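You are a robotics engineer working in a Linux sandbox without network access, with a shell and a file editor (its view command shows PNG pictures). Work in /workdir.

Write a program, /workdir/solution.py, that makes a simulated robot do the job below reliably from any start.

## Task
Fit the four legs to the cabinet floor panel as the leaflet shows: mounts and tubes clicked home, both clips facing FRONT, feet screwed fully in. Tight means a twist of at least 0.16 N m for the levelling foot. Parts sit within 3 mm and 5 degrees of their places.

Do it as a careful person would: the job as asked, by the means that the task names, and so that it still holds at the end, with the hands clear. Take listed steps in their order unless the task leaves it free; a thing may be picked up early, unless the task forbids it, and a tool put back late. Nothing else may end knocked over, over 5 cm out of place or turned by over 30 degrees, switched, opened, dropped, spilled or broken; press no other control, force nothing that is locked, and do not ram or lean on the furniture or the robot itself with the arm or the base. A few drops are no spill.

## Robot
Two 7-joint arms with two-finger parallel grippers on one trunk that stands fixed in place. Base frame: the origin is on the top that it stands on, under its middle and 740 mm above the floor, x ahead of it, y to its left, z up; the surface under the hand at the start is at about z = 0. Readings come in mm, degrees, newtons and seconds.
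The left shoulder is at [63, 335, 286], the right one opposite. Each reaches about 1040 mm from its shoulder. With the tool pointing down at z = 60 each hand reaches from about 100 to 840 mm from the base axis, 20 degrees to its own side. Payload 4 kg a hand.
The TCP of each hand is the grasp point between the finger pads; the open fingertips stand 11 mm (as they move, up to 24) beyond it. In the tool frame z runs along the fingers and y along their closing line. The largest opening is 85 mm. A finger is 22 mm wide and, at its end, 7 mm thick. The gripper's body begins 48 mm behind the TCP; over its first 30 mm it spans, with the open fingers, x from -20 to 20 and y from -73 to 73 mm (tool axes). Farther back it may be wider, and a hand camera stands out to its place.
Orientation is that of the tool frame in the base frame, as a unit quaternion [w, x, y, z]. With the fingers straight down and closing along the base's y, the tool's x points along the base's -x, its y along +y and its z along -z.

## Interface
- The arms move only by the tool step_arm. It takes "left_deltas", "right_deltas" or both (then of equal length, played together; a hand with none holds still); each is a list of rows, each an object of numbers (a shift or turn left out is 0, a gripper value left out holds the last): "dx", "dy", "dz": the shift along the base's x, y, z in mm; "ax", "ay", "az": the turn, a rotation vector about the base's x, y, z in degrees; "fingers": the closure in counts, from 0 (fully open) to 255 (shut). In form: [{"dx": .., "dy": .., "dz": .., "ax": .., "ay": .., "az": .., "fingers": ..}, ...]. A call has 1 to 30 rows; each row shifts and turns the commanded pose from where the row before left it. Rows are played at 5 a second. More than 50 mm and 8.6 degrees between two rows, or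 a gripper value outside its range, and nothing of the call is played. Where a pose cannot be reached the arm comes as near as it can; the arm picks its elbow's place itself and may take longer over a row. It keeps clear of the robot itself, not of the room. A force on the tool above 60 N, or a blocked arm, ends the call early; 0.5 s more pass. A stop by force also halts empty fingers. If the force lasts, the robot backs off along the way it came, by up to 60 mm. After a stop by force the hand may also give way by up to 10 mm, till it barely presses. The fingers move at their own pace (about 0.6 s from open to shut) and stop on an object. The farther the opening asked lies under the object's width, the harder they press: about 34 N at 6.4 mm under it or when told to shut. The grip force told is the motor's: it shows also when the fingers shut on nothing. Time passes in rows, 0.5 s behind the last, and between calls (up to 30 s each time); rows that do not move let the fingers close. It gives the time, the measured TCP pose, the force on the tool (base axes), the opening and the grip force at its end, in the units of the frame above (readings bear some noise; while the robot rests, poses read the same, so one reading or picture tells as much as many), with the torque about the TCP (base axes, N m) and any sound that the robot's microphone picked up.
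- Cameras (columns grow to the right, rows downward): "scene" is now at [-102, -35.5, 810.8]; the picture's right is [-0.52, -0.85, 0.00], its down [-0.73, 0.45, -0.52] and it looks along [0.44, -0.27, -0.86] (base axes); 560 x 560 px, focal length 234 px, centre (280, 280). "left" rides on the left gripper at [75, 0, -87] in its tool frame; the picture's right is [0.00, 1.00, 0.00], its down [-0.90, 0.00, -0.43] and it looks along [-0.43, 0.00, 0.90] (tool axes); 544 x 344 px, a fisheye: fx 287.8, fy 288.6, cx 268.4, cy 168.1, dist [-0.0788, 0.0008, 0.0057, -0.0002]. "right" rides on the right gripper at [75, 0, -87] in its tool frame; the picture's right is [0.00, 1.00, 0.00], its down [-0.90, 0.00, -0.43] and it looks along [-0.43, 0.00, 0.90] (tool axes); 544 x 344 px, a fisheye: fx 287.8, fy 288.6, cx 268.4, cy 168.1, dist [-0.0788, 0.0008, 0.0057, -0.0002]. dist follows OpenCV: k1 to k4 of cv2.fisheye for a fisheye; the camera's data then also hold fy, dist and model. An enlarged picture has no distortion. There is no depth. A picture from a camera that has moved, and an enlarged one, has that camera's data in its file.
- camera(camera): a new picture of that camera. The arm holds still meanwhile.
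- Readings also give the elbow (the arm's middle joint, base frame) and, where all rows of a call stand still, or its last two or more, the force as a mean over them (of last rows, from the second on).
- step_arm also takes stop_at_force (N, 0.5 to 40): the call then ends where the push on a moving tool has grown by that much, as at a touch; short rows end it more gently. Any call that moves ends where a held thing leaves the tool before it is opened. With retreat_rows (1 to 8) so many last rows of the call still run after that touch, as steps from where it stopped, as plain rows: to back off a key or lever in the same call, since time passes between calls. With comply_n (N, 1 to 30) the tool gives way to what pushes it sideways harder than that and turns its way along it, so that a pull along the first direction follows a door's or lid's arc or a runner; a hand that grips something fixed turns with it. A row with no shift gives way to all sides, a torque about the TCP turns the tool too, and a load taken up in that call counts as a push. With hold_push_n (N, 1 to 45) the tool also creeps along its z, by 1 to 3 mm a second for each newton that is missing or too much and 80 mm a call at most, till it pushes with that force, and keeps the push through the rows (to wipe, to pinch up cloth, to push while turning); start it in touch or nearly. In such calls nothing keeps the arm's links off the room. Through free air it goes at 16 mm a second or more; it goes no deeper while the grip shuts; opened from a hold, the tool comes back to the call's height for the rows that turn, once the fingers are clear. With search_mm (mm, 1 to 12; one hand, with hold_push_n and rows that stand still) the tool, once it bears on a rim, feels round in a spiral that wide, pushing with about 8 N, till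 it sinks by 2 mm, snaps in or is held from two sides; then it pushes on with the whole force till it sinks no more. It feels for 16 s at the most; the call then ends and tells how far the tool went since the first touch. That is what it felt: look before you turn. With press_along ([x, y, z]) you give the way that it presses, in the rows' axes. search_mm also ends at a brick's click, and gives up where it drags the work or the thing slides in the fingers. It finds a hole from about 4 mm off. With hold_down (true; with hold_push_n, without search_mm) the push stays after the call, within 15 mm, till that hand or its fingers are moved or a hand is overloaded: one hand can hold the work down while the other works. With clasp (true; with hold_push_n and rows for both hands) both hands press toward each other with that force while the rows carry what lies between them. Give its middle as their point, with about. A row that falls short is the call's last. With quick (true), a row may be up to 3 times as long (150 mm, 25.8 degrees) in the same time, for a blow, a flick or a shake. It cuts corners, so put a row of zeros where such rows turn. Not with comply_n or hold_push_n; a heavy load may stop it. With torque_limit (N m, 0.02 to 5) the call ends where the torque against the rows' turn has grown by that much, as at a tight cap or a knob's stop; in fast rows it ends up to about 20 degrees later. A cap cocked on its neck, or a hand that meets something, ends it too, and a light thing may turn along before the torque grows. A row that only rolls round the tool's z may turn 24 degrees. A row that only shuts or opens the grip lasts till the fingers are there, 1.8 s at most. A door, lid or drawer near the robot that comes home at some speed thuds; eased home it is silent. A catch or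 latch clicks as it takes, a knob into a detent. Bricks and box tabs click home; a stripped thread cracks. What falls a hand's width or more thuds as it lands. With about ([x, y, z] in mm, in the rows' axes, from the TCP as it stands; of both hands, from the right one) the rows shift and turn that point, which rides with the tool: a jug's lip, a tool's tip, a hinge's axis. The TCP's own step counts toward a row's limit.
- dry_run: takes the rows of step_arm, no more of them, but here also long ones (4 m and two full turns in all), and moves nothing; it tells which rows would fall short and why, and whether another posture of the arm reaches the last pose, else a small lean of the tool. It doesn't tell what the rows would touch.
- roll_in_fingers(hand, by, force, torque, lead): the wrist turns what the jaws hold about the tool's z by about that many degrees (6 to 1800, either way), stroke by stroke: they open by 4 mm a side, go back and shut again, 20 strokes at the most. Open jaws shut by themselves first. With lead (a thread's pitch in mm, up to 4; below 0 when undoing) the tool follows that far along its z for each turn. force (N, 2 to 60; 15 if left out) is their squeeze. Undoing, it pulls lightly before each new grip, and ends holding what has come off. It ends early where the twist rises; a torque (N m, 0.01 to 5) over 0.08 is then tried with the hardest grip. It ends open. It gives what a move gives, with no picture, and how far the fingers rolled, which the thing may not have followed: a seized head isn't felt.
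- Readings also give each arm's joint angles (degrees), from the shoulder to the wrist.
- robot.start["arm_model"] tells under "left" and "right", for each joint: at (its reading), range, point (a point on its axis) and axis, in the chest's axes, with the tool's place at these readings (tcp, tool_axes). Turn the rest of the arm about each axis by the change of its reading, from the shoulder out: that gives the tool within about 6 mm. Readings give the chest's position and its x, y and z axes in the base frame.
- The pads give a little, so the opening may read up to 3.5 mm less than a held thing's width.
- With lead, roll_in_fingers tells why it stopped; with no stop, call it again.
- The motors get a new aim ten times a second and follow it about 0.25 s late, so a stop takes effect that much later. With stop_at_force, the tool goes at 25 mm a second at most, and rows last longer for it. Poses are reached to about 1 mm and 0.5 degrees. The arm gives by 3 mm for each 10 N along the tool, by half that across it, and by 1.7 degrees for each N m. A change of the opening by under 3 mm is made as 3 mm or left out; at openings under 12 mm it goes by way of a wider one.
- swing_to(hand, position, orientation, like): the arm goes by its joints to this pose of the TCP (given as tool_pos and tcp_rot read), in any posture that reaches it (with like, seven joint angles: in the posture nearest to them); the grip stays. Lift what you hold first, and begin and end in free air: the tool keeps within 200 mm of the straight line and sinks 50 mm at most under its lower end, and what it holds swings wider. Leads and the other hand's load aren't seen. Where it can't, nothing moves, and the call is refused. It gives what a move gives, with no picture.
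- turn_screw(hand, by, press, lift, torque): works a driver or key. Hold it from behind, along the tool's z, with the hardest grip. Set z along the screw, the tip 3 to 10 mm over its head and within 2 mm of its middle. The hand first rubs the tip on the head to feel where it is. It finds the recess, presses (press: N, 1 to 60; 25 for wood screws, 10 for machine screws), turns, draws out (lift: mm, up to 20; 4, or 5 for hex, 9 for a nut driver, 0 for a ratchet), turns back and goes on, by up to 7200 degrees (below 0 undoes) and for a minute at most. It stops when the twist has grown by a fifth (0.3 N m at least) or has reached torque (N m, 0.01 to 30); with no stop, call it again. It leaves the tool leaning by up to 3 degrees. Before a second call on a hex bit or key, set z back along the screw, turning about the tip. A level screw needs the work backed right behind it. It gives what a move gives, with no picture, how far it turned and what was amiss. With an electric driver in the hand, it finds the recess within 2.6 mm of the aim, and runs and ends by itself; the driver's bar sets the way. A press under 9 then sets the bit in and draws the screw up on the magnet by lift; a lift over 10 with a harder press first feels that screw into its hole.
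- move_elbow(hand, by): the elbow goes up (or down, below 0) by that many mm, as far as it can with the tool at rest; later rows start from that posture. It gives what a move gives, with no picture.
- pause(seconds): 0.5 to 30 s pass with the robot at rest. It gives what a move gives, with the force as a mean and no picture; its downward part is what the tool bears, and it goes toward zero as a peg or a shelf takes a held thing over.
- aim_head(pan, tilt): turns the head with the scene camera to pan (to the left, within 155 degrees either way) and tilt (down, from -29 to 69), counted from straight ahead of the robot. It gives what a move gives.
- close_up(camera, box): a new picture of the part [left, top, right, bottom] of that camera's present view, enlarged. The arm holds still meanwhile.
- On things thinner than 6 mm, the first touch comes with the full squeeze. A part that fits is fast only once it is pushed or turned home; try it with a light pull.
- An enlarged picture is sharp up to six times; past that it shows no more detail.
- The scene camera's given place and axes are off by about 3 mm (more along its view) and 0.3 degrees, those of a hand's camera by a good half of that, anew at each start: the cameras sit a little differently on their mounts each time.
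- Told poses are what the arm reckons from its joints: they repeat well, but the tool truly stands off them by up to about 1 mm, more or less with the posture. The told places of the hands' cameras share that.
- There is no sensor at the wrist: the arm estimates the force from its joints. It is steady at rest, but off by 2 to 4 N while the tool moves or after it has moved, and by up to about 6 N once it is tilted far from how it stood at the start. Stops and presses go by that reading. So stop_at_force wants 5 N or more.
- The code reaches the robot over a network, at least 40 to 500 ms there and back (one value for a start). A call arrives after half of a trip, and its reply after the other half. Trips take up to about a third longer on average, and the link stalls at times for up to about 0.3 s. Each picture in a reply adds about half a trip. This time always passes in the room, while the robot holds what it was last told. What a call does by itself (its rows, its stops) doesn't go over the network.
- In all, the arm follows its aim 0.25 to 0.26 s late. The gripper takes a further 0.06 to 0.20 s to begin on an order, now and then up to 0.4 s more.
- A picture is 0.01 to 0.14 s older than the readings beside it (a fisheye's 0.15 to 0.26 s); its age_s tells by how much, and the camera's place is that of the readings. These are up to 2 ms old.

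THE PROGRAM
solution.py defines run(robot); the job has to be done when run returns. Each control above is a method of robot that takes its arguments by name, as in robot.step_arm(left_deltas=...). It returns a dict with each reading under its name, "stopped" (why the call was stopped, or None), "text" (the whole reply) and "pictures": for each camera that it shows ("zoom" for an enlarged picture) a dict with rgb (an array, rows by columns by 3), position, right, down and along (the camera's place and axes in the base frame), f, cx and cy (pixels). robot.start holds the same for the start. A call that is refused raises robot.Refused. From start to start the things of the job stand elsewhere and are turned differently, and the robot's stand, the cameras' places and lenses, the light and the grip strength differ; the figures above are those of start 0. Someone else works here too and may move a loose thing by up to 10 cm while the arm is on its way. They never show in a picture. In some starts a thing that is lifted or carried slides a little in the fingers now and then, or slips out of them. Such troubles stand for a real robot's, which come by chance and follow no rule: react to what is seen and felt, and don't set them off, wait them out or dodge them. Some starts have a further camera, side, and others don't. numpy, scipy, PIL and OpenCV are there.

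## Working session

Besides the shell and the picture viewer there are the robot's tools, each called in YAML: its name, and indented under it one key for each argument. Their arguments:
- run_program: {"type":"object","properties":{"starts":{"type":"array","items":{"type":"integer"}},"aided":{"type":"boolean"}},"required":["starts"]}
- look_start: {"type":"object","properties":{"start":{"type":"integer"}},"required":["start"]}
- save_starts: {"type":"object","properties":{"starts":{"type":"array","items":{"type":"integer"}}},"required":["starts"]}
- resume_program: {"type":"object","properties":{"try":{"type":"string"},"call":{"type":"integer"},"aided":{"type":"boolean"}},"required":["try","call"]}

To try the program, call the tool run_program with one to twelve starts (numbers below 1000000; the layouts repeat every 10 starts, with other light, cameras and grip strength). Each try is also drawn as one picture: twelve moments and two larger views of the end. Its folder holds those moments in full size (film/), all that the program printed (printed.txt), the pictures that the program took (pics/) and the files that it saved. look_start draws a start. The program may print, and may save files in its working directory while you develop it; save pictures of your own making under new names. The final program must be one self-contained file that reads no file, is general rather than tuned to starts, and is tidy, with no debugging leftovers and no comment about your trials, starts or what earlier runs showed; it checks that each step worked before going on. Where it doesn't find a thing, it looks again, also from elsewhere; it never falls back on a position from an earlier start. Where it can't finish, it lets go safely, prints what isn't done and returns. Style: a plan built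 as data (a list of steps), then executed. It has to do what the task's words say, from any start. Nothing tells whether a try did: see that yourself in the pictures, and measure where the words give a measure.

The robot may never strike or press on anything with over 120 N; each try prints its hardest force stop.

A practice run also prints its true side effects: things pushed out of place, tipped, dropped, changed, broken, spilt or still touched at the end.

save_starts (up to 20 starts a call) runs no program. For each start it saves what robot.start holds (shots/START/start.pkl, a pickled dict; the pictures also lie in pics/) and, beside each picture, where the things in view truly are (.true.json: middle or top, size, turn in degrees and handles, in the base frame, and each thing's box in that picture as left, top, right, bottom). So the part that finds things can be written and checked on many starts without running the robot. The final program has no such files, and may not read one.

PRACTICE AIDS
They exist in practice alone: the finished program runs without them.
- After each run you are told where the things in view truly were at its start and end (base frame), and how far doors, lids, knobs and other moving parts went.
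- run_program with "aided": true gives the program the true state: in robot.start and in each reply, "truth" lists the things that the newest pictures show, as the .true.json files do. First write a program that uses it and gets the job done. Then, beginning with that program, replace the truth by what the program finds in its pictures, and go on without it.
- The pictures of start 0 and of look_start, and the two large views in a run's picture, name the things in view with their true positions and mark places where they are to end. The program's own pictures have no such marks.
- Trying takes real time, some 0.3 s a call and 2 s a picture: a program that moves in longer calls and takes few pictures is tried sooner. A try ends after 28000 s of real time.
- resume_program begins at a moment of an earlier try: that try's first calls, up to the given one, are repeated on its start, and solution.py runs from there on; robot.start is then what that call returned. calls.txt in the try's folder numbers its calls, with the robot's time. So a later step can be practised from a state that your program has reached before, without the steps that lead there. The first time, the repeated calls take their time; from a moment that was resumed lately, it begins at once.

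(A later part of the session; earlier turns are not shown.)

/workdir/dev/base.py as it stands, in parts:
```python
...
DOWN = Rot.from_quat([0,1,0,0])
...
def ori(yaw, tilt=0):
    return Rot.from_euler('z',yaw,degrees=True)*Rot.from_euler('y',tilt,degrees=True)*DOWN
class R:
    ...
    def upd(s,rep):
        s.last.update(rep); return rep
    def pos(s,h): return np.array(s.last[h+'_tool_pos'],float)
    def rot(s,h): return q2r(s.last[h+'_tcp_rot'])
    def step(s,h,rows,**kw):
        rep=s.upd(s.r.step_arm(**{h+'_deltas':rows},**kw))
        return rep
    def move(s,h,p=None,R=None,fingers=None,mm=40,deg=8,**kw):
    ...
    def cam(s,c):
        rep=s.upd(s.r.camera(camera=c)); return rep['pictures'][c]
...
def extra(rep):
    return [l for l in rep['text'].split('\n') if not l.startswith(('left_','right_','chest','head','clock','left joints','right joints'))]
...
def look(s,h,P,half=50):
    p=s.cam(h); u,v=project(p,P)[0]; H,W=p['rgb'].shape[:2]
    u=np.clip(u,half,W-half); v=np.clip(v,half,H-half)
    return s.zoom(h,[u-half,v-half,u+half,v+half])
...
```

View /workdir/pics/m.png

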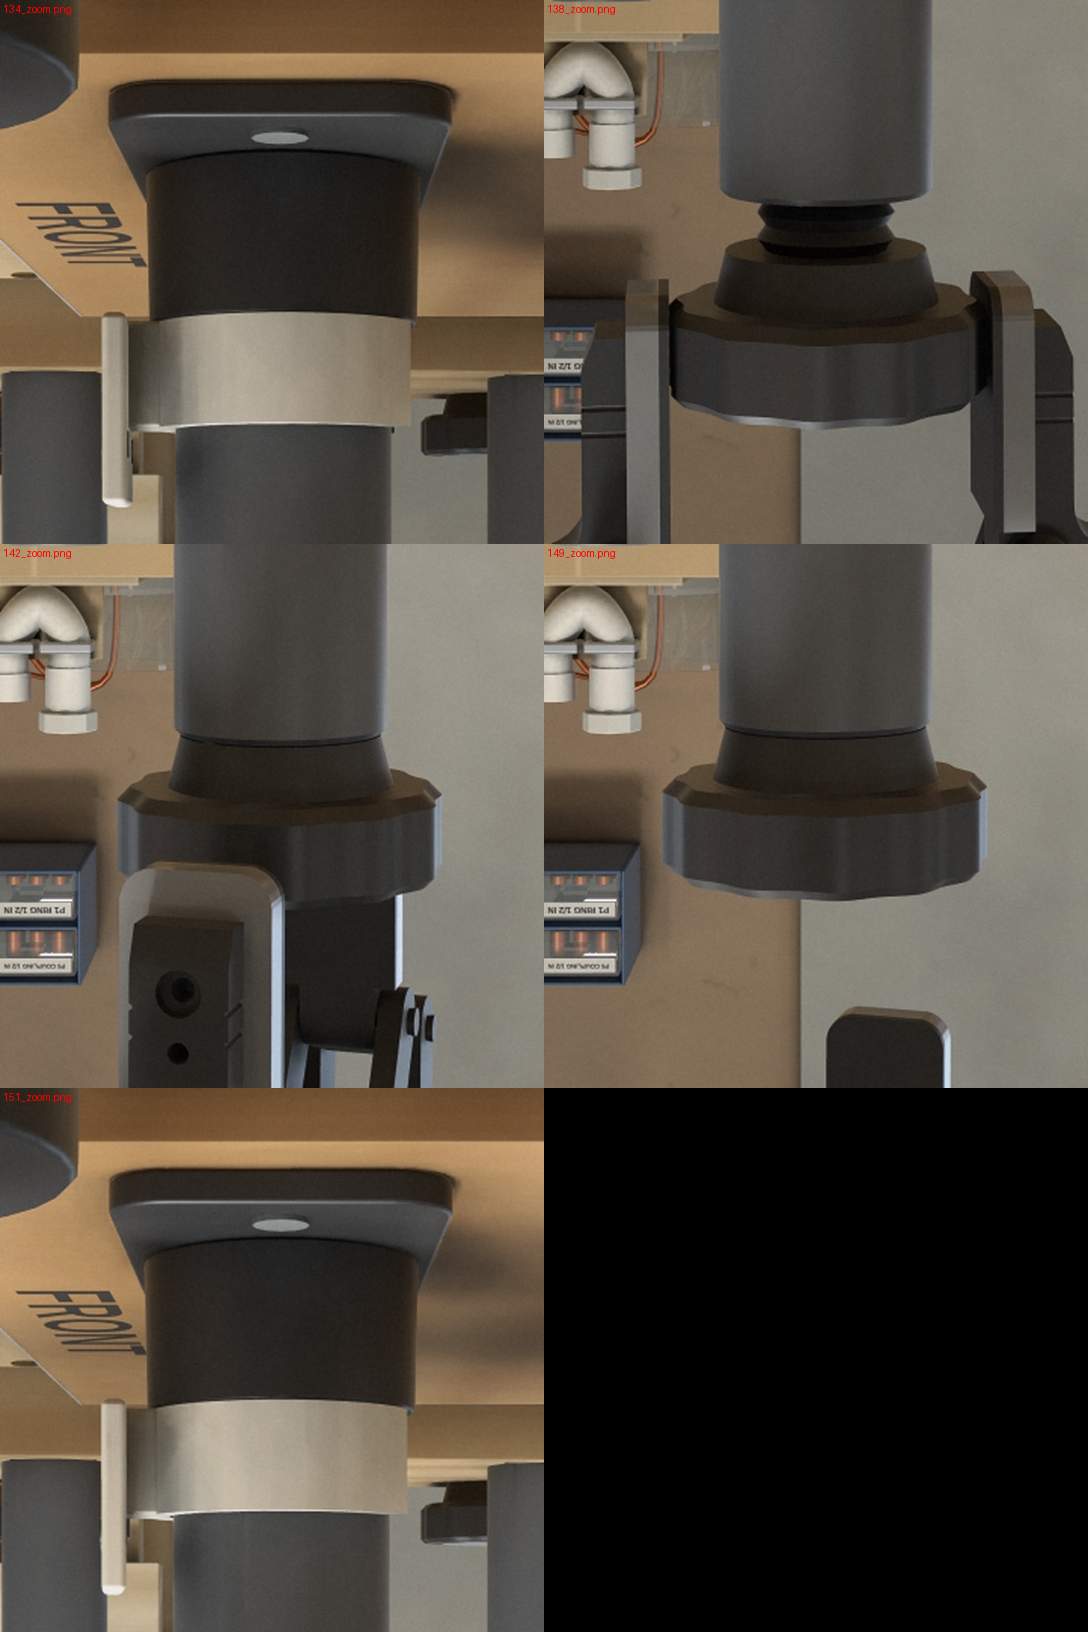

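```bash
cd /workdir; tail -3 runs/008_start2/calls.txt; cat >> dev/base.py <<'EOF'
np.set_printoptions(suppress=True,precision=2,linewidth=200)
def brief(s,h,tag,P=None):
    L=s.last
    t=[(t['name'][-4:],t['centre'],t['yaw'],t['tilt']) for t in L.get('truth',[]) if (P is not None and np.hypot(t['centre'][0]-P[0],t['centre'][1]-P[1])<40)]
    print(tag,s.pos(h),round((s.rot(h)*DOWN.inv()).as_euler('ZYX',degrees=True)[0],1),'F',L[h+'_ft_force'],'T',L[h+'_torque'],'w',L[h+'_width'],[l[:70] for l in extra(L)],' '.join('%s%s%d/%d'%(a,[int(x) for x in b],c,d) for a,b,c,d in t))
EOF
cat dev/base.py > solution.py; cat >> solution.py <<'EOF'
def run(robot):
    s=R(robot); h='right'
    P=[295,15]
    s.move(h,[295,15.3,190],ori(180),fingers=30)
    s.move(h,[295,15.3,146],ori(180),mm=20)
    s.step(h,[{'fingers':255}]); brief(s,h,'grip',P)
    for k in range(7):
        s.step(h,[{'dz':0.6},{},{},{}]); brief(s,h,'pull',P)
    for k in range(9):
        s.step(h,[{'dz':-0.7},{},{},{}]); brief(s,h,'push',P)
        if s.last['right_ft_force'][2]>30: break
    s.step(h,[{}]*4,hold_push_n=30); brief(s,h,'hold',P)
    s.step(h,[{}]*4,hold_push_n=2); brief(s,h,'hold',P)
    for k in range(7):
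        s.step(h,[{'dz':0.6},{},{},{}]); brief(s,h,'pull',P)
    s.step(h,[{}]*4,hold_push_n=20); brief(s,h,'hold',P)
    s.step(h,[{}]*4,hold_push_n=5); brief(s,h,'hold',P)
    for k in range(25):
        s.step(h,[{'az':-2},{},{},{}]); brief(s,h,'turn',P)
EOF
```

```text
123 222.6 s close_up
124 222.8 s camera
125 222.9 s close_up
```

resume_program:
  try: "runs/008_start2"
  call: 125
  aided: true

```text
start 2: the program ran to its end; ended at 305 s after 55 calls; force stops 0; side effects: cl foot is still touched; picture: runs/009_start2/film.png
truly, at the start (base frame, mm): toe kick clip middle [474.0, 140.0, 14.0], turned -79.0 degrees; toe kick clip middle [538.0, 238.0, 14.0], turned -77.0 degrees; leg mount middle [376.0, 174.0, 28.0], turned -2.0 degrees; leg tube middle [456.0, -325.0, 55.0], turned -96.0 degrees; levelling foot middle [589.0, -360.0, 22.0], turned 108.0 degrees; leg mount middle [379.0, 254.0, 28.0], turned -2.0 degrees; leg tube middle [377.0, -316.0, 55.0], turned -96.0 degrees; levelling foot middle [368.0, -396.0, 30.0], turned -96.0 degrees; leg mount middle [262.0, 178.0, 28.0], turned -2.0 degrees; leg tube middle [297.0, -308.0, 55.0], turned -96.0 degrees; levelling foot middle [289.0, -387.0, 30.0], turned -96.0 degrees; leg mount middle [265.0, 258.0, 28.0], turned -2.0 degrees; leg tube middle [218.0, -300.0, 55.0], turned -96.0 degrees; levelling foot middle [209.0, -379.0, 30.0], turned -96.0 degrees; leaflet middle [642.0, -33.0, 133.0], turned -91.0 degrees; cabinet floor panel middle [370.0, -80.0, 10.0], turned -90.0 degrees
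truly, at the end (base frame, mm): toe kick clip middle [290.0, 16.0, 64.0], turned -97.0 degrees; toe kick clip middle [538.0, 238.0, 14.0], turned -77.0 degrees; leg mount middle [295.0, 15.0, 30.0], turned 89.0 degrees; leg tube middle [456.0, -325.0, 55.0], turned -96.0 degrees; levelling foot middle [589.0, -360.0, 22.0], turned 108.0 degrees; leg mount middle [379.0, 254.0, 28.0], turned -2.0 degrees; leg tube middle [377.0, -316.0, 55.0], turned -96.0 degrees; levelling foot middle [368.0, -396.0, 30.0], turned -96.0 degrees; leg mount middle [262.0, 178.0, 28.0], turned -2.0 degrees; leg tube middle [295.0, 16.0, 75.0], turned -5.0 degrees; levelling foot middle [295.0, 16.0, 120.0], turned -101.0 degrees; leg mount middle [265.0, 258.0, 28.0], turned -2.0 degrees; leg tube middle [218.0, -300.0, 55.0], turned -96.0 degrees; levelling foot middle [209.0, -379.0, 30.0], turned -96.0 degrees; drilled board middle [320.0, 216.0, 10.0], turned -92.0 degrees; cabinet floor panel middle [369.0, -80.0, 10.0], turned -90.0 degrees
 14, 29]89/1 tube[295, 15, 75]-4/1 foot[295, 16, 120]-101/1
turn [295.9  15.5 145.8] 157.6 F [-0.4, 0.2, 6.0] T [-0.38, 0.17, 0.92] w 51.6 [] clip[290, 15, 63]-96/1 ount[295, 14, 29]89/1 tube[295, 15, 75]-4/1 foot[295, 16, 120]-101/1
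turn [296.1  15.2 145.7] 155.9 F [0.0, 1.2, 4.3] T [-0.41, 0.11, 0.93] w 51.6 [] clip[290, 16, 63]-96/1 ount[294, 14, 29]89/1 tube[294, 15, 75]-5/1 foot[295, 16, 120]-101/1
turn [295.8  14.9 145.6] 153.6 F [-0.7, 0.3, 4.1] T [-0.19, -0.06, 0.98] w 51.6 [] clip[290, 15, 63]-96/1 ount[295, 14, 29]89/1 tube[295, 15, 75]-5/1 foot[295, 16, 120]-101/1
turn [295.9  14.7 145.4] 151.6 F [-0.4, 0.8, 3.2] T [-0.25, -0.1, 0.87] w 52.0 [] clip[290, 16, 63]-96/1 ount[294, 15, 29]89/1 tube[294, 15, 75]-5/1 foot[294, 16, 120]-101/1
turn [295.5  15.  145.3] 149.7 F [-1.0, 1.5, 3.1] T [-0.26, -0.13, 0.85] w 52.0 [] clip[290, 16, 63]-96/1 ount[295, 15, 29]89/1 tube[295, 15, 75]-5/1 foot[295, 16, 120]-101/1
turn [295.8  14.7 145.2] 147.6 F [-1.0, 0.7, 4.4] T [-0.29, -0.12, 0.83] w 51.6 [] clip[290, 16, 63]-96/1 ount[295, 15, 29]89/1 tube[295, 15, 75]-4/1 foot[295, 16, 120]-101/1
turn [296.1  14.6 144.9] 145.3 F [-1.2, 0.9, 3.7] T [-0.29, -0.16, 0.8] w 51.6 [] clip[290, 16, 63]-96/1 ount[295, 15, 29]89/1 tube[295, 15, 75]-4/1 foot[295, 16, 120]-101/1
turn [295.8  15.1 144.9] 143.3 F [-0.6, -0.7, 3.9] T [-0.23, -0.11, 0.83] w 51.1 [] clip[290, 16, 63]-96/1 ount[295, 15, 29]89/1 tube[295, 16, 75]-5/1 foot[295, 16, 120]-101/1
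turn [295.7  14.9 144.8] 141.4 F [0.7, -1.0, 4.9] T [-0.12, -0.01, 0.87] w 51.1 [] clip[290, 16, 63]-96/1 ount[295, 15, 29]89/1 tube[294, 16, 75]-5/1 foot[294, 16, 120]-101/1
turn [295.9  14.9 144.7] 139.8 F [0.6, -0.5, 2.5] T [-0.08, 0.01, 0.92] w 51.6 [] clip[290, 16, 63]-96/1 ount[295, 15, 29]89/1 tube[295, 16, 75]-5/1 foot[295, 16, 120]-101/1
turn [296.   14.7 144.6] 137.8 F [0.1, -0.5, 2.9] T [-0.07, -0.13, 0.93] w 51.6 [] clip[290, 16, 63]-96/1 ount[295, 15, 29]89/1 tube[295, 16, 75]-5/1 foot[295, 16, 120]-101/1
turn [295.8  15.  144.6] 135.8 F [-0.4, 0.4, 2.2] T [-0.16, -0.02, 0.98] w 51.6 [] clip[290, 16, 64]-97/1 ount[295, 15, 30]89/1 tube[295, 16, 75]-5/1 foot[295, 16, 120]-101/1
turn [295.8  14.8 144.5] 133.6 F [0.1, 0.3, 2.3] T [-0.3, 0.11, 0.87] w 51.6 [] clip[290, 16, 64]-97/1 ount[295, 15, 30]89/1 tube[295, 16, 75]-5/1 foot[295, 16, 120]-101/1
turn [295.4  15.2 144.4] 131.6 F [0.7, 1.2, 3.2] T [-0.45, 0.11, 0.85] w 51.6 [] clip[290, 16, 64]-97/1 ount[295, 15, 30]89/1 tube[295, 16, 75]-5/1 foot[295, 16, 120]-101/1
```

```bash
cd /workdir; cut -c1-250 runs/009_start2/printed.txt
```

```text
move right [293.9  14.5 189.1] [-179.9   -0.2   -0. ] F [2.0, 0.0, -1.8] T [-0.21, 0.34, -0.11] w 75.1 0.0 J [88.8, 26.6, 47.3, 103.6, -22.6, 59.7, -32.7] stop None t 227.8 {}
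move right [295.4  15.2 145.5] [179.9   0.3  -0.3] F [-0.7, 1.9, 0.7] T [-0.53, -0.07, -0.04] w 75.1 0.0 J [86.5, 30.2, 44.3, 107.6, -26.2, 52.3, -29.8] stop None t 229.1 {}
grip [295.5  15.2 145.7] 179.9 F [-0.8, 1.9, 0.5] T [-0.52, -0.07, -0.02] w 51.1 [] clip[290, 16, 62]-96/0 ount[295, 15, 28]89/0 tube[295, 15, 73]-2/0 foot[295, 15, 119]-81/0
pull [295.5  15.2 145.7] 179.9 F [-0.8, 1.9, 0.5] T [-0.53, -0.07, -0.03] w 51.1 [] clip[290, 16, 62]-96/0 ount[295, 15, 28]89/0 tube[295, 15, 73]-2/0 foot[295, 15, 119]-81/0
pull [295.5  15.  146.9] 179.9 F [-0.4, 0.9, 0.7] T [-0.35, -0.03, 0.01] w 51.1 [] clip[290, 16, 63]-96/0 ount[295, 15, 29]89/0 tube[295, 15, 74]-2/0 foot[295, 15, 120]-81/0
pull [295.5  15.  146.9] 179.9 F [-0.2, 1.1, 0.0] T [-0.35, -0.04, 0.01] w 51.1 [] clip[290, 16, 63]-96/0 ount[295, 15, 29]89/0 tube[295, 15, 74]-2/0 foot[295, 15, 120]-81/0
pull [295.6  15.  147.7] 179.9 F [-0.2, 1.1, -1.8] T [-0.35, -0.04, 0.04] w 51.1 [] clip[290, 16, 64]-96/0 ount[295, 15, 30]89/0 tube[295, 15, 75]-2/0 foot[295, 15, 121]-81/0
pull [295.4  15.2 148.3] 179.9 F [0.3, 1.0, -1.8] T [-0.34, 0.04, 0.04] w 51.1 [] clip[290, 16, 65]-96/0 ount[295, 15, 31]89/0 tube[295, 15, 76]-2/0 foot[295, 15, 121]-81/0
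pull [295.7  14.8 149. ] 179.9 F [0.2, 1.2, -1.9] T [-0.36, 0.04, 0.06] w 51.1 [] clip[290, 16, 65]-96/0 ount[295, 15, 31]89/0 tube[295, 15, 76]-2/0 foot[295, 15, 122]-81/0
pull [295.4  15.1 149.4] 179.9 F [0.1, 1.2, -2.2] T [-0.36, 0.01, 0.04] w 51.1 [] clip[290, 16, 66]-96/0 ount[295, 15, 32]89/0 tube[295, 15, 77]-2/0 foot[295, 15, 122]-81/0
push [295.4  15.  149. ] 179.9 F [0.2, 1.3, -2.1] T [-0.38, 0.04, 0.03] w 51.1 [] clip[290, 16, 65]-96/0 ount[295, 15, 31]89/0 tube[295, 15, 76]-2/0 foot[295, 15, 122]-81/0
push [295.5  15.  147.7] 179.9 F [0.0, 1.5, -2.1] T [-0.39, 0.01, 0.04] w 51.1 [] clip[290, 16, 64]-96/0 ount[295, 15, 30]89/0 tube[295, 15, 75]-2/0 foot[295, 15, 121]-81/0
push [295.5  15.  147.4] 179.9 F [0.3, 1.4, -2.2] T [-0.39, 0.06, 0.04] w 51.1 [] clip[290, 16, 64]-96/0 ount[295, 15, 30]89/0 tube[295, 15, 75]-2/0 foot[295, 15, 120]-81/0
push [295.4  14.9 147.3] 179.9 F [0.2, 1.3, -1.8] T [-0.38, 0.04, 0.03] w 51.1 [] clip[290, 16, 63]-96/0 ount[295, 15, 29]89/0 tube[295, 15, 74]-2/0 foot[295, 15, 120]-81/0
push [295.4  15.  147.2] 179.9 F [-0.1, 0.9, 1.6] T [-0.4, 0.06, 0.04] w 51.1 [] clip[290, 16, 63]-96/0 ount[295, 15, 29]89/0 tube[295, 15, 74]-2/0 foot[295, 15, 120]-81/0
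push [295.5  15.  147.2] 179.9 F [0.1, 0.9, 1.5] T [-0.38, 0.07, 0.04] w 51.1 [] clip[290, 16, 63]-96/0 ount[295, 15, 29]89/0 tube[295, 15, 74]-2/0 foot[295, 15, 120]-81/0
push [295.6  15.2 147.2] 179.9 F [-0.3, 0.6, 3.9] T [-0.43, 0.08, 0.04] w 51.1 [] clip[291, 16, 63]-96/0 ount[295, 15, 29]89/0 tube[295, 15, 74]-2/0 foot[295, 15, 120]-81/0
push [295.7  15.4 147.1] 180.0 F [-0.7, 0.3, 6.2] T [-0.46, 0.09, 0.06] w 51.1 [] clip[291, 16, 63]-96/0 ount[295, 15, 29]89/0 tube[295, 15, 74]-2/0 foot[296, 16, 120]-81/0
push [295.9  15.4 146.9] 180.0 F [-0.6, 0.3, 6.1] T [-0.44, 0.11, 0.06] w 51.1 [] clip[291, 16, 63]-96/0 ount[295, 16, 29]89/0 tube[295, 16, 74]-2/0 foot[296, 16, 120]-81/0
hold [296.9  16.8 145.3] 179.9 F [-1.5, -2.4, 28.8] T [-0.42, 0.17, 0.11] w 51.1 [] clip[291, 17, 63]-96/1 ount[296, 16, 29]89/1 tube[296, 16, 74]-2/1 foot[297, 17, 119]-81/1
hold [296.3  16.4 146.3] 179.9 F [1.5, 2.4, 2.0] T [-0.12, -0.01, 0.07] w 51.1 [] clip[291, 16, 64]-96/1 ount[295, 15, 30]89/1 tube[296, 16, 75]-2/1 foot[296, 16, 120]-81/1
pull [296.2  16.5 146.3] 180.0 F [1.2, 2.8, 1.6] T [0.24, -0.1, 0.04] w 51.1 [] clip[290, 16, 64]-96/1 ount[295, 15, 30]89/1 tube[295, 16, 75]-2/1 foot[296, 16, 120]-81/1
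pull [296.1  16.4 146.3] 180.0 F [1.1, 2.9, 1.4] T [0.23, -0.1, 0.04] w 51.1 [] clip[290, 16, 64]-96/1 ount[295, 15, 30]89/1 tube[295, 16, 75]-2/1 foot[296, 16, 120]-81/1
pull [296.   16.4 146.3] 180.0 F [1.1, 3.1, -0.6] T [0.27, -0.07, 0.04] w 51.1 [] clip[290, 16, 64]-96/1 ount[295, 15, 30]89/1 tube[295, 16, 75]-2/1 foot[296, 16, 120]-81/1
pull [295.7  16.  146.7] 180.0 F [1.0, 3.3, -2.4] T [0.29, -0.1, 0.03] w 51.1 [] clip[290, 16, 64]-96/1 ount[295, 15, 30]89/1 tube[295, 16, 75]-2/1 foot[295, 16, 120]-81/1
pull [295.3  15.8 146.9] -179.9 F [0.8, 3.0, -2.5] T [0.27, -0.1, 0.04] w 51.1 [] clip[290, 16, 64]-96/1 ount[295, 15, 30]89/1 tube[295, 15, 75]-2/1 foot[295, 16, 121]-81/1
pull [295.2  15.8 146.9] -179.9 F [0.7, 3.0, -2.3] T [0.26, -0.09, 0.04] w 51.1 [] clip[290, 16, 64]-96/1 ount[295, 15, 30]89/1 tube[295, 15, 75]-2/1 foot[295, 16, 121]-81/1
pull [295.2  15.6 147.9] 180.0 F [-0.5, 2.3, -2.3] T [0.09, -0.05, 0.04] w 51.1 [] clip[290, 15, 65]-96/1 ount[294, 14, 31]89/1 tube[295, 15, 76]-2/1 foot[295, 16, 122]-81/1
hold [296.3  15.5 145.5] 180.0 F [-2.8, -1.0, 20.1] T [-0.25, 0.18, 0.07] w 51.1 [] clip[290, 15, 63]-96/1 ount[295, 14, 29]89/1 tube[295, 15, 74]-2/1 foot[296, 16, 119]-81/1
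hold [296.1  15.7 146.2] 180.0 F [-0.2, 2.3, 5.2] T [-0.13, 0.04, 0.06] w 51.1 [] clip[290, 15, 64]-96/1 ount[295, 14, 30]89/1 tube[295, 15, 75]-2/1 foot[296, 16, 120]-81/1
turn [296.2  15.5 146.2] 178.2 F [-0.8, 2.8, 5.6] T [-0.19, 0.06, 0.16] w 51.1 [] clip[290, 15, 64]-96/1 ount[295, 14, 30]89/1 tube[295, 15, 75]-2/1 foot[296, 15, 120]-82/1
turn [296.2  15.6 146.2] 176.3 F [-0.3, 2.7, 4.6] T [-0.16, 0.1, 0.2] w 51.1 [] clip[290, 15, 64]-96/1 ount[295, 14, 30]89/1 tube[295, 15, 75]-3/1 foot[296, 16, 120]-84/1
turn [296.1  15.2 146.1] 174.2 F [-0.3, 2.0, 4.6] T [-0.36, 0.14, 0.24] w 51.1 [] clip[290, 15, 64]-96/1 ount[295, 14, 29]89/1 tube[295, 15, 75]-3/1 foot[296, 15, 120]-86/1
turn [295.8  15.6 146.1] 172.4 F [0.7, 1.5, 4.8] T [-0.32, 0.01, 0.25] w 51.1 [] clip[290, 15, 64]-96/1 ount[295, 14, 29]89/1 tube[295, 15, 75]-3/1 foot[295, 16, 120]-88/1
turn [296.1  15.8 146.1] 170.2 F [-0.2, 0.3, 4.9] T [-0.11, 0.09, 0.26] w 51.1 [] clip[290, 15, 64]-96/1 ount[295, 14, 30]89/1 tube[295, 15, 75]-3/1 foot[296, 16, 120]-90/1
turn [296.   15.6 146.1] 168.2 F [0.5, 0.5, 5.1] T [-0.12, 0.12, 0.23] w 51.1 [] clip[290, 15, 64]-96/1 ount[295, 14, 30]89/1 tube[295, 15, 75]-3/1 foot[295, 16, 120]-92/1
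turn [296.3  15.6 146.1] 166.4 F [0.3, 0.3, 5.0] T [-0.07, 0.2, 0.18] w 51.1 [] clip[290, 15, 64]-96/1 ount[295, 14, 30]89/1 tube[295, 15, 75]-3/1 foot[296, 16, 120]-94/1
turn [295.8  15.3 146. ] 164.5 F [0.4, 1.3, 5.2] T [-0.48, 0.06, 0.2] w 51.1 [] clip[290, 15, 63]-96/1 ount[295, 14, 29]89/1 tube[295, 15, 75]-3/1 foot[295, 15, 120]-96/1
turn [295.9  15.3 145.9] 162.7 F [-0.8, 1.8, 5.2] T [-0.47, 0.11, 0.24] w 51.1 [] clip[290, 15, 64]-96/1 ount[295, 14, 29]89/1 tube[295, 15, 75]-3/1 foot[295, 15, 120]-98/1
turn [296.1  15.4 146. ] 160.5 F [-1.4, 1.6, 5.5] T [-0.46, 0.11, 0.45] w 51.1 [] clip[290, 15, 64]-96/1 ount[295, 14, 30]89/1 tube[295, 15, 75]-3/1 foot[296, 16, 120]-100/1
turn [295.7  15.7 145.9] 159.6 F [-0.6, 0.8, 4.8] T [-0.3, 0.0, 0.78] w 51.1 [] clip[290, 15, 64]-96/1 ount[295, 14, 29]89/1 tube[295, 15, 75]-4/1 foot[295, 16, 120]-101/1
turn [295.9  15.5 145.8] 157.6 F [-0.4, 0.2, 6.0] T [-0.38, 0.17, 0.92] w 51.6 [] clip[290, 15, 63]-96/1 ount[295, 14, 29]89/1 tube[295, 15, 75]-4/1 foot[295, 16, 120]-101/1
turn [296.1  15.2 145.7] 155.9 F [0.0, 1.2, 4.3] T [-0.41, 0.11, 0.93] w 51.6 [] clip[290, 16, 63]-96/1 ount[294, 14, 29]89/1 tube[294, 15, 75]-5/1 foot[295, 16, 120]-101/1
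turn [295.8  14.9 145.6] 153.6 F [-0.7, 0.3, 4.1] T [-0.19, -0.06, 0.98] w 51.6 [] clip[290, 15, 63]-96/1 ount[295, 14, 29]89/1 tube[295, 15, 75]-5/1 foot[295, 16, 120]-101/1
turn [295.9  14.7 145.4] 151.6 F [-0.4, 0.8, 3.2] T [-0.25, -0.1, 0.87] w 52.0 [] clip[290, 16, 63]-96/1 ount[294, 15, 29]89/1 tube[294, 15, 75]-5/1 foot[294, 16, 120]-101/1
turn [295.5  15.  145.3] 149.7 F [-1.0, 1.5, 3.1] T [-0.26, -0.13, 0.85] w 52.0 [] clip[290, 16, 63]-96/1 ount[295, 15, 29]89/1 tube[295, 15, 75]-5/1 foot[295, 16, 120]-101/1
turn [295.8  14.7 145.2] 147.6 F [-1.0, 0.7, 4.4] T [-0.29, -0.12, 0.83] w 51.6 [] clip[290, 16, 63]-96/1 ount[295, 15, 29]89/1 tube[295, 15, 75]-4/1 foot[295, 16, 120]-101/1
turn [296.1  14.6 144.9] 145.3 F [-1.2, 0.9, 3.7] T [-0.29, -0.16, 0.8] w 51.6 [] clip[290, 16, 63]-96/1 ount[295, 15, 29]89/1 tube[295, 15, 75]-4/1 foot[295, 16, 120]-101/1
turn [295.8  15.1 144.9] 143.3 F [-0.6, -0.7, 3.9] T [-0.23, -0.11, 0.83] w 51.1 [] clip[290, 16, 63]-96/1 ount[295, 15, 29]89/1 tube[295, 16, 75]-5/1 foot[295, 16, 120]-101/1
turn [295.7  14.9 144.8] 141.4 F [0.7, -1.0, 4.9] T [-0.12, -0.01, 0.87] w 51.1 [] clip[290, 16, 63]-96/1 ount[295, 15, 29]89/1 tube[294, 16, 75]-5/1 foot[294, 16, 120]-101/1
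turn [295.9  14.9 144.7] 139.8 F [0.6, -0.5, 2.5] T [-0.08, 0.01, 0.92] w 51.6 [] clip[290, 16, 63]-96/1 ount[295, 15, 29]89/1 tube[295, 16, 75]-5/1 foot[295, 16, 120]-101/1
turn [296.   14.7 144.6] 137.8 F [0.1, -0.5, 2.9] T [-0.07, -0.13, 0.93] w 51.6 [] clip[290, 16, 63]-96/1 ount[295, 15, 29]89/1 tube[295, 16, 75]-5/1 foot[295, 16, 120]-101/1
turn [295.8  15.  144.6] 135.8 F [-0.4, 0.4, 2.2] T [-0.16, -0.02, 0.98] w 51.6 [] clip[290, 16, 64]-97/1 ount[295, 15, 30]89/1 tube[295, 16, 75]-5/1 foot[295, 16, 120]-101/1
turn [295.8  14.8 144.5] 133.6 F [0.1, 0.3, 2.3] T [-0.3, 0.11, 0.87] w 51.6 [] clip[290, 16, 64]-97/1 ount[295, 15, 30]89/1 tube[295, 16, 75]-5/1 foot[295, 16, 120]-101/1
turn [295.4  15.2 144.4] 131.6 F [0.7, 1.2, 3.2] T [-0.45, 0.11, 0.85] w 51.6 [] clip[290, 16, 64]-97/1 ount[295, 15, 30]89/1 tube[295, 16, 75]-5/1 foot[295, 16, 120]-101/1
```

```bash
cd /workdir; cat dev/base.py > solution.py; cat >> solution.py <<'EOF'
def run(robot):
    s=R(robot); h='right'
    P=[295,15]
    s.move(h,[295,15.3,190],ori(180),fingers=30)
    s.move(h,[295,15.3,146],ori(180),mm=20)
    s.step(h,[{'fingers':255}]); brief(s,h,'grip',P)
    def heard(): return 'snap' in s.last['text']
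    def pull():
        s.step(h,[{}]*4,hold_push_n=2); brief(s,h,'hold',P)
        for k in range(8):
            s.step(h,[{'dz':0.7},{},{},{}]); brief(s,h,'pull',P)
            if 'pop' in s.last['text']: break
    for f in (8,12,16,20,30,40):
        s.step(h,[{}]*6,hold_push_n=f); brief(s,h,'hold',P)
        if heard(): pull(); break
    s.step(h,[{}]*4,hold_push_n=2); brief(s,h,'hold',P)
    s.step(h,[{'az':1}]*3+[{}]*3); brief(s,h,'untwist',P)
    for f in (8,12,16,20,30,40):
        s.step(h,[{}]*6,hold_push_n=f); brief(s,h,'hold',P)
        if heard(): pull(); break
    s.step(h,[{}]*4,hold_push_n=2); brief(s,h,'hold',P)
    s.step(h,[{'dz':2}]*4+[{}]*3); brief(s,h,'lift',P)
    s.step(h,[{'dz':-2}]*3+[{}]*3); brief(s,h,'lower',P)
    for f in (8,12,16,20,30,40):
        s.step(h,[{}]*6,hold_push_n=f); brief(s,h,'hold',P)
        if heard(): pull(); break
    s.step(h,[{}]*6,hold_push_n=30,search_mm=2); brief(s,h,'search',P)
    pull()
EOF
```

```text
(no output)
```

resume_program:
  try: "runs/008_start2"
  call: 125
  aided: true

```text
start 2: the program ran to its end; ended at 316 s after 45 calls; force stops 0; side effects: cl leg is still touched; cl foot is still touched; picture: runs/010_start2/film.png
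truly, at the start (base frame, mm): toe kick clip middle [474.0, 140.0, 14.0], turned -79.0 degrees; toe kick clip middle [538.0, 238.0, 14.0], turned -77.0 degrees; leg mount middle [376.0, 174.0, 28.0], turned -2.0 degrees; leg tube middle [456.0, -325.0, 55.0], turned -96.0 degrees; levelling foot middle [589.0, -360.0, 22.0], turned 108.0 degrees; leg mount middle [379.0, 254.0, 28.0], turned -2.0 degrees; leg tube middle [377.0, -316.0, 55.0], turned -96.0 degrees; levelling foot middle [368.0, -396.0, 30.0], turned -96.0 degrees; leg mount middle [262.0, 178.0, 28.0], turned -2.0 degrees; leg tube middle [297.0, -308.0, 55.0], turned -96.0 degrees; levelling foot middle [289.0, -387.0, 30.0], turned -96.0 degrees; leg mount middle [265.0, 258.0, 28.0], turned -2.0 degrees; leg tube middle [218.0, -300.0, 55.0], turned -96.0 degrees; levelling foot middle [209.0, -379.0, 30.0], turned -96.0 degrees; leaflet middle [642.0, -33.0, 133.0], turned -91.0 degrees; cabinet floor panel middle [370.0, -80.0, 10.0], turned -90.0 degrees
truly, at the end (base frame, mm): toe kick clip middle [289.0, 15.0, 66.0], turned -95.0 degrees; toe kick clip middle [538.0, 238.0, 14.0], turned -77.0 degrees; leg mount middle [293.0, 15.0, 32.0], turned 90.0 degrees; leg tube middle [456.0, -325.0, 55.0], turned -96.0 degrees; levelling foot middle [589.0, -360.0, 22.0], turned 108.0 degrees; leg mount middle [379.0, 254.0, 28.0], turned -2.0 degrees; leg tube middle [377.0, -316.0, 55.0], turned -96.0 degrees; levelling foot middle [368.0, -396.0, 30.0], turned -96.0 degrees; leg mount middle [262.0, 178.0, 28.0], turned -2.0 degrees; leg tube middle [293.0, 15.0, 77.0], turned 0.0 degrees; levelling foot middle [294.0, 16.0, 123.0], turned -78.0 degrees; leg mount middle [265.0, 258.0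, 28.0], turned -2.0 degrees; leg tube middle [218.0, -300.0, 55.0], turned -96.0 degrees; levelling foot middle [209.0, -379.0, 30.0], turned -96.0 degrees; drilled board middle [320.0, 216.0, 10.0], turned -92.0 degrees; cabinet floor panel middle [369.0, -79.0, 10.0], turned -90.0 degrees
295.4  16.1 109. ] -177.3 F [-2.0, -1.2, 16.3] T [-0.45, 0.08, 0.0] w 50.4 [] clip[289, 16, 62]-95/0 ount[294, 16, 28]91/0 tube[294, 16, 73]0/0 foot[294, 16, 119]-78/0
hold [295.4  16.1 108.9] -177.3 F [-2.2, -0.5, 20.2] T [-0.47, 0.09, -0.02] w 50.4 [] clip[289, 16, 62]-95/0 ount[294, 16, 28]91/0 tube[294, 16, 73]0/0 foot[294, 16, 119]-78/0
hold [295.5  16.2 108.8] -177.3 F [-3.8, -2.5, 29.4] T [-0.56, 0.11, 0.0] w 50.4 [] clip[289, 16, 62]-95/0 ount[294, 16, 28]91/0 tube[294, 16, 73]0/0 foot[294, 16, 119]-78/0
hold [295.5  16.1 108.4] -177.3 F [-5.5, -5.7, 40.5] T [-0.45, 0.16, 0.03] w 50.9 [] clip[289, 16, 62]-95/0 ount[294, 16, 28]91/0 tube[294, 16, 73]0/0 foot[294, 16, 119]-78/0
search [295.   16.  109.7] -176.6 F [1.5, 2.7, 6.1] T [-0.53, 0.0, 0.02] w 50.4 ['the right tool went since the first touch: [-0.5, -0.4, 1.4]', 'heard: pop'] clip[289, 16, 63]-95/0 ount[294, 16, 29]91/0 tube[294, 16, 74]1/0 foot[294, 16, 120]-77/0
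hold [294.6  15.9 109.8] -177.3 F [1.0, 3.1, 2.1] T [-0.33, 0.01, 0.07] w 50.4 [] clip[289, 16, 63]-95/0 ount[294, 16, 29]90/0 tube[294, 16, 74]0/0 foot[294, 16, 120]-78/0
pull [294.5  15.8 109.8] -177.3 F [2.8, 2.2, 0.3] T [-0.32, -0.05, 0.07] w 50.4 [] clip[289, 16, 63]-95/0 ount[293, 16, 29]90/0 tube[293, 16, 74]0/0 foot[293, 16, 120]-78/0
pull [294.4  15.8 109.8] -177.3 F [2.7, 2.3, 0.3] T [-0.33, -0.05, 0.07] w 50.4 [] clip[289, 16, 63]-95/0 ount[293, 16, 29]90/0 tube[293, 16, 74]0/0 foot[293, 16, 120]-78/0
pull [294.5  15.5 109.9] -177.4 F [2.3, 3.8, -2.2] T [-0.28, -0.02, 0.08] w 50.4 [] clip[289, 15, 63]-95/0 ount[293, 16, 29]90/0 tube[294, 15, 74]0/0 foot[294, 15, 120]-78/0
pull [294.1  15.7 110.1] -177.3 F [2.8, 2.9, -2.6] T [-0.29, -0.08, 0.09] w 50.4 [] clip[289, 15, 64]-95/0 ount[293, 15, 30]90/0 tube[293, 16, 75]0/0 foot[293, 16, 120]-78/0
pull [294.2  15.9 110.7] -177.3 F [1.8, 2.4, -2.6] T [-0.35, 0.0, 0.09] w 50.4 [] clip[289, 15, 64]-95/0 ount[293, 16, 30]90/0 tube[293, 16, 75]0/0 foot[293, 16, 121]-78/0
pull [294.4  15.2 111.3] -177.3 F [1.7, 3.8, -2.5] T [-0.27, 0.01, 0.06] w 50.4 [] clip[289, 15, 65]-95/0 ount[293, 15, 31]90/0 tube[293, 15, 76]0/0 foot[293, 15, 121]-78/0
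pull [294.3  15.5 112.2] -177.3 F [0.3, 2.9, -2.5] T [-0.33, -0.02, 0.07] w 49.9 [] clip[289, 15, 65]-95/0 ount[293, 15, 31]90/0 tube[293, 15, 77]0/0 foot[294, 15, 122]-78/0
pull [294.6  15.6 112.9] -177.3 F [0.1, 2.5, -2.6] T [-0.38, 0.01, 0.07] w 49.9 [] clip[289, 15, 66]-95/0 ount[293, 15, 32]90/0 tube[293, 15, 77]0/0 foot[294, 16, 123]-78/0
```

```bash
cd /workdir; cut -c1-250 runs/010_start2/printed.txt | sed 's/clip.*ount/ount/'
```

```text
move right [293.9  14.5 189.1] [-179.9   -0.2   -0. ] F [2.0, 0.0, -1.8] T [-0.21, 0.34, -0.11] w 75.1 0.0 J [88.8, 26.6, 47.3, 103.6, -22.6, 59.7, -32.7] stop None t 227.8 {}
move right [294.9  15.2 145.5] [179.9   0.3  -0.3] F [-0.1, 1.7, 0.3] T [-0.5, 0.02, -0.02] w 75.1 0.0 J [86.5, 30.2, 44.3, 107.6, -26.2, 52.4, -29.9] stop None t 229.1 {}
grip [295.   15.3 145.7] 179.9 F [-0.3, 1.8, 0.0] T [-0.51, 0.0, -0.01] w 51.1 [] ount[295, 15, 28]89/0 tube[295, 15, 73]-2/0 foot[295, 15, 119]-81/0
hold [295.1  15.3 145.7] 179.9 F [-1.8, -0.1, 9.1] T [-0.61, 0.03, -0.02] w 51.1 [] ount[295, 15, 28]89/0 tube[295, 15, 73]-2/0 foot[295, 15, 119]-81/0
hold [295.1  15.4 145.7] 179.9 F [-2.3, -0.5, 11.5] T [-0.64, 0.03, -0.02] w 51.1 [] ount[295, 15, 28]89/0 tube[295, 15, 73]-2/0 foot[295, 15, 119]-81/0
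hold [295.2  15.4 145.6] 179.9 F [-2.9, -1.4, 15.9] T [-0.67, 0.05, -0.01] w 51.1 [] ount[295, 15, 28]89/0 tube[295, 15, 73]-2/0 foot[295, 15, 119]-81/0
hold [295.2  15.5 145.6] 179.9 F [-3.4, -2.0, 18.2] T [-0.7, 0.06, -0.01] w 51.1 [] ount[295, 15, 28]89/0 tube[295, 15, 73]-2/0 foot[296, 15, 119]-81/0
hold [295.7  15.6 144.2] 179.9 F [-6.2, -4.1, 27.9] T [-0.78, -0.04, -0.03] w 51.1 [] ount[295, 15, 28]89/0 tube[296, 15, 73]-2/0 foot[296, 16, 119]-81/0
hold [297.5  15.8 129.2] 179.9 F [-2.0, -5.0, 29.7] T [-0.49, 0.06, 0.01] w 50.9 [] ount[296, 15, 28]89/0 tube[296, 16, 73]-2/0 foot[296, 16, 119]-81/0
hold [296.1  15.7 129.4] 179.9 F [2.2, 1.6, 2.5] T [-0.22, -0.13, -0.05] w 50.9 [] ount[295, 15, 28]89/0 tube[295, 15, 73]-2/0 foot[294, 15, 119]-81/0
untwist [295.7  15.7 129.5] -177.4 F [1.8, 2.9, 2.6] T [-0.02, 0.05, -0.14] w 50.9 [] ount[295, 15, 28]91/1 tube[295, 15, 73]0/1 foot[294, 15, 119]-78/1
hold [296.1  15.7 129.4] -177.4 F [2.4, 1.9, 8.7] T [-0.11, 0.17, -0.08] w 50.9 [] ount[295, 15, 28]91/0 tube[295, 15, 73]0/0 foot[294, 15, 119]-78/0
hold [296.9  15.6 129.2] -177.5 F [1.8, 0.9, 12.9] T [-0.16, 0.24, -0.08] w 50.9 [] ount[295, 15, 28]91/0 tube[295, 15, 73]0/0 foot[295, 15, 119]-78/0
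hold [296.9  15.6 129.2] -177.5 F [1.0, 0.4, 15.4] T [-0.19, 0.21, -0.08] w 50.9 [] ount[295, 15, 28]91/0 tube[295, 15, 73]0/0 foot[295, 15, 119]-78/0
hold [297.   15.6 129.1] -177.4 F [0.3, -0.6, 19.9] T [-0.25, 0.21, -0.07] w 50.9 [] ount[295, 15, 28]91/0 tube[295, 15, 73]0/0 foot[295, 15, 119]-78/0
hold [297.2  15.6 126.9] -177.4 F [-1.9, -2.6, 29.0] T [-0.3, 0.14, -0.03] w 50.9 [] ount[295, 15, 28]91/0 tube[295, 15, 73]0/0 foot[295, 15, 119]-78/0
hold [297.1  16.2 108.6] -177.3 F [-3.0, -3.6, 35.8] T [-0.52, 0.06, 0.01] w 50.9 ['heard: snap'] ount[295, 16, 28]90/0 tube[295, 16, 73]0/0 foot[295, 16, 119]-78/0
hold [296.9  16.  108.7] -177.3 F [2.8, 3.8, 1.5] T [-0.22, -0.09, -0.02] w 50.9 [] ount[295, 16, 28]90/0 tube[295, 16, 73]0/0 foot[295, 16, 119]-78/0
pull [296.6  15.9 108.8] -177.3 F [3.3, 3.9, -0.5] T [-0.19, -0.01, -0.01] w 50.9 [] ount[295, 16, 28]91/0 tube[295, 16, 73]0/0 foot[295, 16, 119]-78/0
pull [296.6  15.9 108.8] -177.3 F [3.3, 3.8, -0.5] T [-0.2, -0.03, -0.01] w 50.9 [] ount[295, 16, 28]91/0 tube[295, 16, 73]0/0 foot[295, 16, 119]-78/0
pull [295.5  14.9 108.8] -177.1 F [2.2, 3.1, -1.0] T [-0.38, 0.04, 0.06] w 50.4 [] ount[294, 15, 28]91/0 tube[294, 15, 73]0/0 foot[294, 15, 119]-78/0
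pull [295.6  14.8 109.5] -177.1 F [1.5, 2.6, -2.4] T [-0.42, 0.05, 0.03] w 50.4 [] ount[294, 14, 29]91/0 tube[294, 15, 74]0/0 foot[294, 15, 119]-78/0
pull [295.6  14.8 109.5] -177.1 F [1.5, 2.5, -2.4] T [-0.45, 0.04, 0.02] w 50.4 [] ount[294, 14, 29]91/0 tube[294, 15, 74]0/0 foot[294, 15, 119]-78/0
pull [295.8  14.7 110.4] -177.3 F [1.5, 2.0, -3.4] T [-0.37, 0.05, 0.01] w 50.4 [] ount[294, 15, 29]91/0 tube[294, 15, 75]0/0 foot[294, 15, 120]-78/0
pull [295.7  15.3 111.1] -177.3 F [0.8, 2.7, -3.4] T [-0.23, 0.03, -0.07] w 50.4 [] ount[294, 15, 31]91/0 tube[294, 15, 76]0/0 foot[294, 15, 121]-78/0
pull [295.7  15.1 112.2] -177.3 F [1.5, 1.6, -3.6] T [-0.22, 0.05, -0.08] w 50.4 [] ount[294, 15, 31]91/1 tube[294, 15, 76]0/0 foot[294, 15, 122]-78/0
hold [295.5  15.9 109.1] -177.3 F [-0.4, 1.4, 1.5] T [-0.29, -0.07, -0.05] w 50.4 [] ount[294, 16, 28]91/0 tube[294, 16, 73]0/0 foot[294, 16, 119]-78/0
lift [295.6  15.1 112.2] -177.3 F [2.2, 1.8, -5.9] T [-0.02, 0.13, -0.06] w 50.4 [] ount[294, 15, 31]91/1 tube[294, 15, 76]0/0 foot[294, 15, 122]-78/0
lower [295.2  15.9 109.1] -177.3 F [1.7, 4.2, -1.7] T [-0.27, 0.07, -0.01] w 50.4 [] ount[294, 16, 28]91/0 tube[294, 16, 73]0/0 foot[294, 16, 119]-78/0
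hold [295.3  16.1 109. ] -177.3 F [-0.8, 0.3, 9.6] T [-0.37, 0.07, 0.01] w 50.4 [] ount[294, 16, 28]91/0 tube[294, 16, 73]0/0 foot[294, 16, 119]-78/0
hold [295.3  16.  109. ] -177.3 F [-0.8, 1.4, 11.3] T [-0.4, 0.09, 0.0] w 50.4 [] ount[294, 16, 28]91/0 tube[294, 16, 73]0/0 foot[294, 16, 119]-78/0
hold [295.4  16.1 109. ] -177.3 F [-2.0, -1.2, 16.3] T [-0.45, 0.08, 0.0] w 50.4 [] ount[294, 16, 28]91/0 tube[294, 16, 73]0/0 foot[294, 16, 119]-78/0
hold [295.4  16.1 108.9] -177.3 F [-2.2, -0.5, 20.2] T [-0.47, 0.09, -0.02] w 50.4 [] ount[294, 16, 28]91/0 tube[294, 16, 73]0/0 foot[294, 16, 119]-78/0
hold [295.5  16.2 108.8] -177.3 F [-3.8, -2.5, 29.4] T [-0.56, 0.11, 0.0] w 50.4 [] ount[294, 16, 28]91/0 tube[294, 16, 73]0/0 foot[294, 16, 119]-78/0
hold [295.5  16.1 108.4] -177.3 F [-5.5, -5.7, 40.5] T [-0.45, 0.16, 0.03] w 50.9 [] ount[294, 16, 28]91/0 tube[294, 16, 73]0/0 foot[294, 16, 119]-78/0
search [295.   16.  109.7] -176.6 F [1.5, 2.7, 6.1] T [-0.53, 0.0, 0.02] w 50.4 ['the right tool went since the first touch: [-0.5, -0.4, 1.4]', 'heard: pop'] ount[294, 16, 29]91/0 tube[294, 16, 74]1/0 foot[294, 16, 120]-77/0
hold [294.6  15.9 109.8] -177.3 F [1.0, 3.1, 2.1] T [-0.33, 0.01, 0.07] w 50.4 [] ount[294, 16, 29]90/0 tube[294, 16, 74]0/0 foot[294, 16, 120]-78/0
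pull [294.5  15.8 109.8] -177.3 F [2.8, 2.2, 0.3] T [-0.32, -0.05, 0.07] w 50.4 [] ount[293, 16, 29]90/0 tube[293, 16, 74]0/0 foot[293, 16, 120]-78/0
pull [294.4  15.8 109.8] -177.3 F [2.7, 2.3, 0.3] T [-0.33, -0.05, 0.07] w 50.4 [] ount[293, 16, 29]90/0 tube[293, 16, 74]0/0 foot[293, 16, 120]-78/0
pull [294.5  15.5 109.9] -177.4 F [2.3, 3.8, -2.2] T [-0.28, -0.02, 0.08] w 50.4 [] ount[293, 16, 29]90/0 tube[294, 15, 74]0/0 foot[294, 15, 120]-78/0
pull [294.1  15.7 110.1] -177.3 F [2.8, 2.9, -2.6] T [-0.29, -0.08, 0.09] w 50.4 [] ount[293, 15, 30]90/0 tube[293, 16, 75]0/0 foot[293, 16, 120]-78/0
pull [294.2  15.9 110.7] -177.3 F [1.8, 2.4, -2.6] T [-0.35, 0.0, 0.09] w 50.4 [] ount[293, 16, 30]90/0 tube[293, 16, 75]0/0 foot[293, 16, 121]-78/0
pull [294.4  15.2 111.3] -177.3 F [1.7, 3.8, -2.5] T [-0.27, 0.01, 0.06] w 50.4 [] ount[293, 15, 31]90/0 tube[293, 15, 76]0/0 foot[293, 15, 121]-78/0
pull [294.3  15.5 112.2] -177.3 F [0.3, 2.9, -2.5] T [-0.33, -0.02, 0.07] w 49.9 [] ount[293, 15, 31]90/0 tube[293, 15, 77]0/0 foot[294, 15, 122]-78/0
pull [294.6  15.6 112.9] -177.3 F [0.1, 2.5, -2.6] T [-0.38, 0.01, 0.07] w 49.9 [] ount[293, 15, 32]90/0 tube[293, 15, 77]0/0 foot[294, 16, 123]-78/0
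```

```bash
cd /workdir; sed -n 8,24p runs/005_start2/calls.txt; cat >> dev/base.py <<'EOF'
def brief(s,h,tag,P=None):
    L=s.last
    t=[t for t in L.get('truth',[]) if (P is not None and np.hypot(t['centre'][0]-P[0],t['centre'][1]-P[1])<40) or 'panel' in t['name']]
    print(tag,s.pos(h),np.round((s.rot(h)*DOWN.inv()).as_euler('ZYX',degrees=True),1),'F',L[h+'_ft_force'],'T',L[h+'_torque'],'w',L[h+'_width'],[l[:40] for l in extra(L)],' '.join('%s(%d,%d,%d|%d-%d)%d/%d'%(a['name'][-4:],*a['centre'],*a['foot_top_z'],a['yaw'],a['tilt']) for a in t))
EOF
cat dev/base.py > solution.py; cat >> solution.py <<'EOF'
def run(robot):
    s=R(robot); h='left'
    P=[295,15]
    s.upd(robot.swing_to(hand='right',position=[300,-170,70],orientation=list(np.roll(ori(90,-65).as_quat(),1))))
    def side(): look(s,'right',[295,15,22],40); s.cam('scene')
    def heard(w): return w in s.last['text']
    side()
    for f in (6,9,12,15,18,21):
        s.step(h,[{}]*5,hold_push_n=f); brief(s,h,'hold',P)
        if heard('snap'): break
    side()
    s.step(h,[{}]*4,hold_push_n=2); brief(s,h,'hold',P)
    for k in range(8):
        s.step(h,[{'dz':1.5},{},{},{}]); brief(s,h,'pull',P)
        if heard('pop'): break
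    side()
    for f in (6,9,12,15,18,21):
        s.step(h,[{}]*5,hold_push_n=f); brief(s,h,'hold',P)
        if heard('snap'): break
    s.step(h,[{}]*4,hold_push_n=2); brief(s,h,'hold',P)
    for k in range(8):
        s.step(h,[{'ax':1},{},{},{}]); brief(s,h,'tilt',P)
        if heard('pop'): break
    side()
    s.step(h,[{'ax':-1}]*(k+1)+[{}]*3); brief(s,h,'back',P)
    side()
    for f in (6,9,12,15,18,21):
        s.step(h,[{}]*5,hold_push_n=f); brief(s,h,'hold',P)
        if heard('snap'): break
    side()
EOF
```

```text
8 10.1 s close_up
9 13.2 s step_arm
10 14.4 s step_arm
11 14.5 s camera
12 14.7 s close_up
13 15.6 s step_arm
14 17.9 s step_arm
15 19.5 s step_arm
16 19.6 s camera
17 19.8 s close_up
18 28.7 s step_arm
19 28.9 s camera
20 29.0 s close_up
21 30.9 s step_arm
22 32.5 s step_arm
23 33.8 s step_arm
24 33.9 s camera
```

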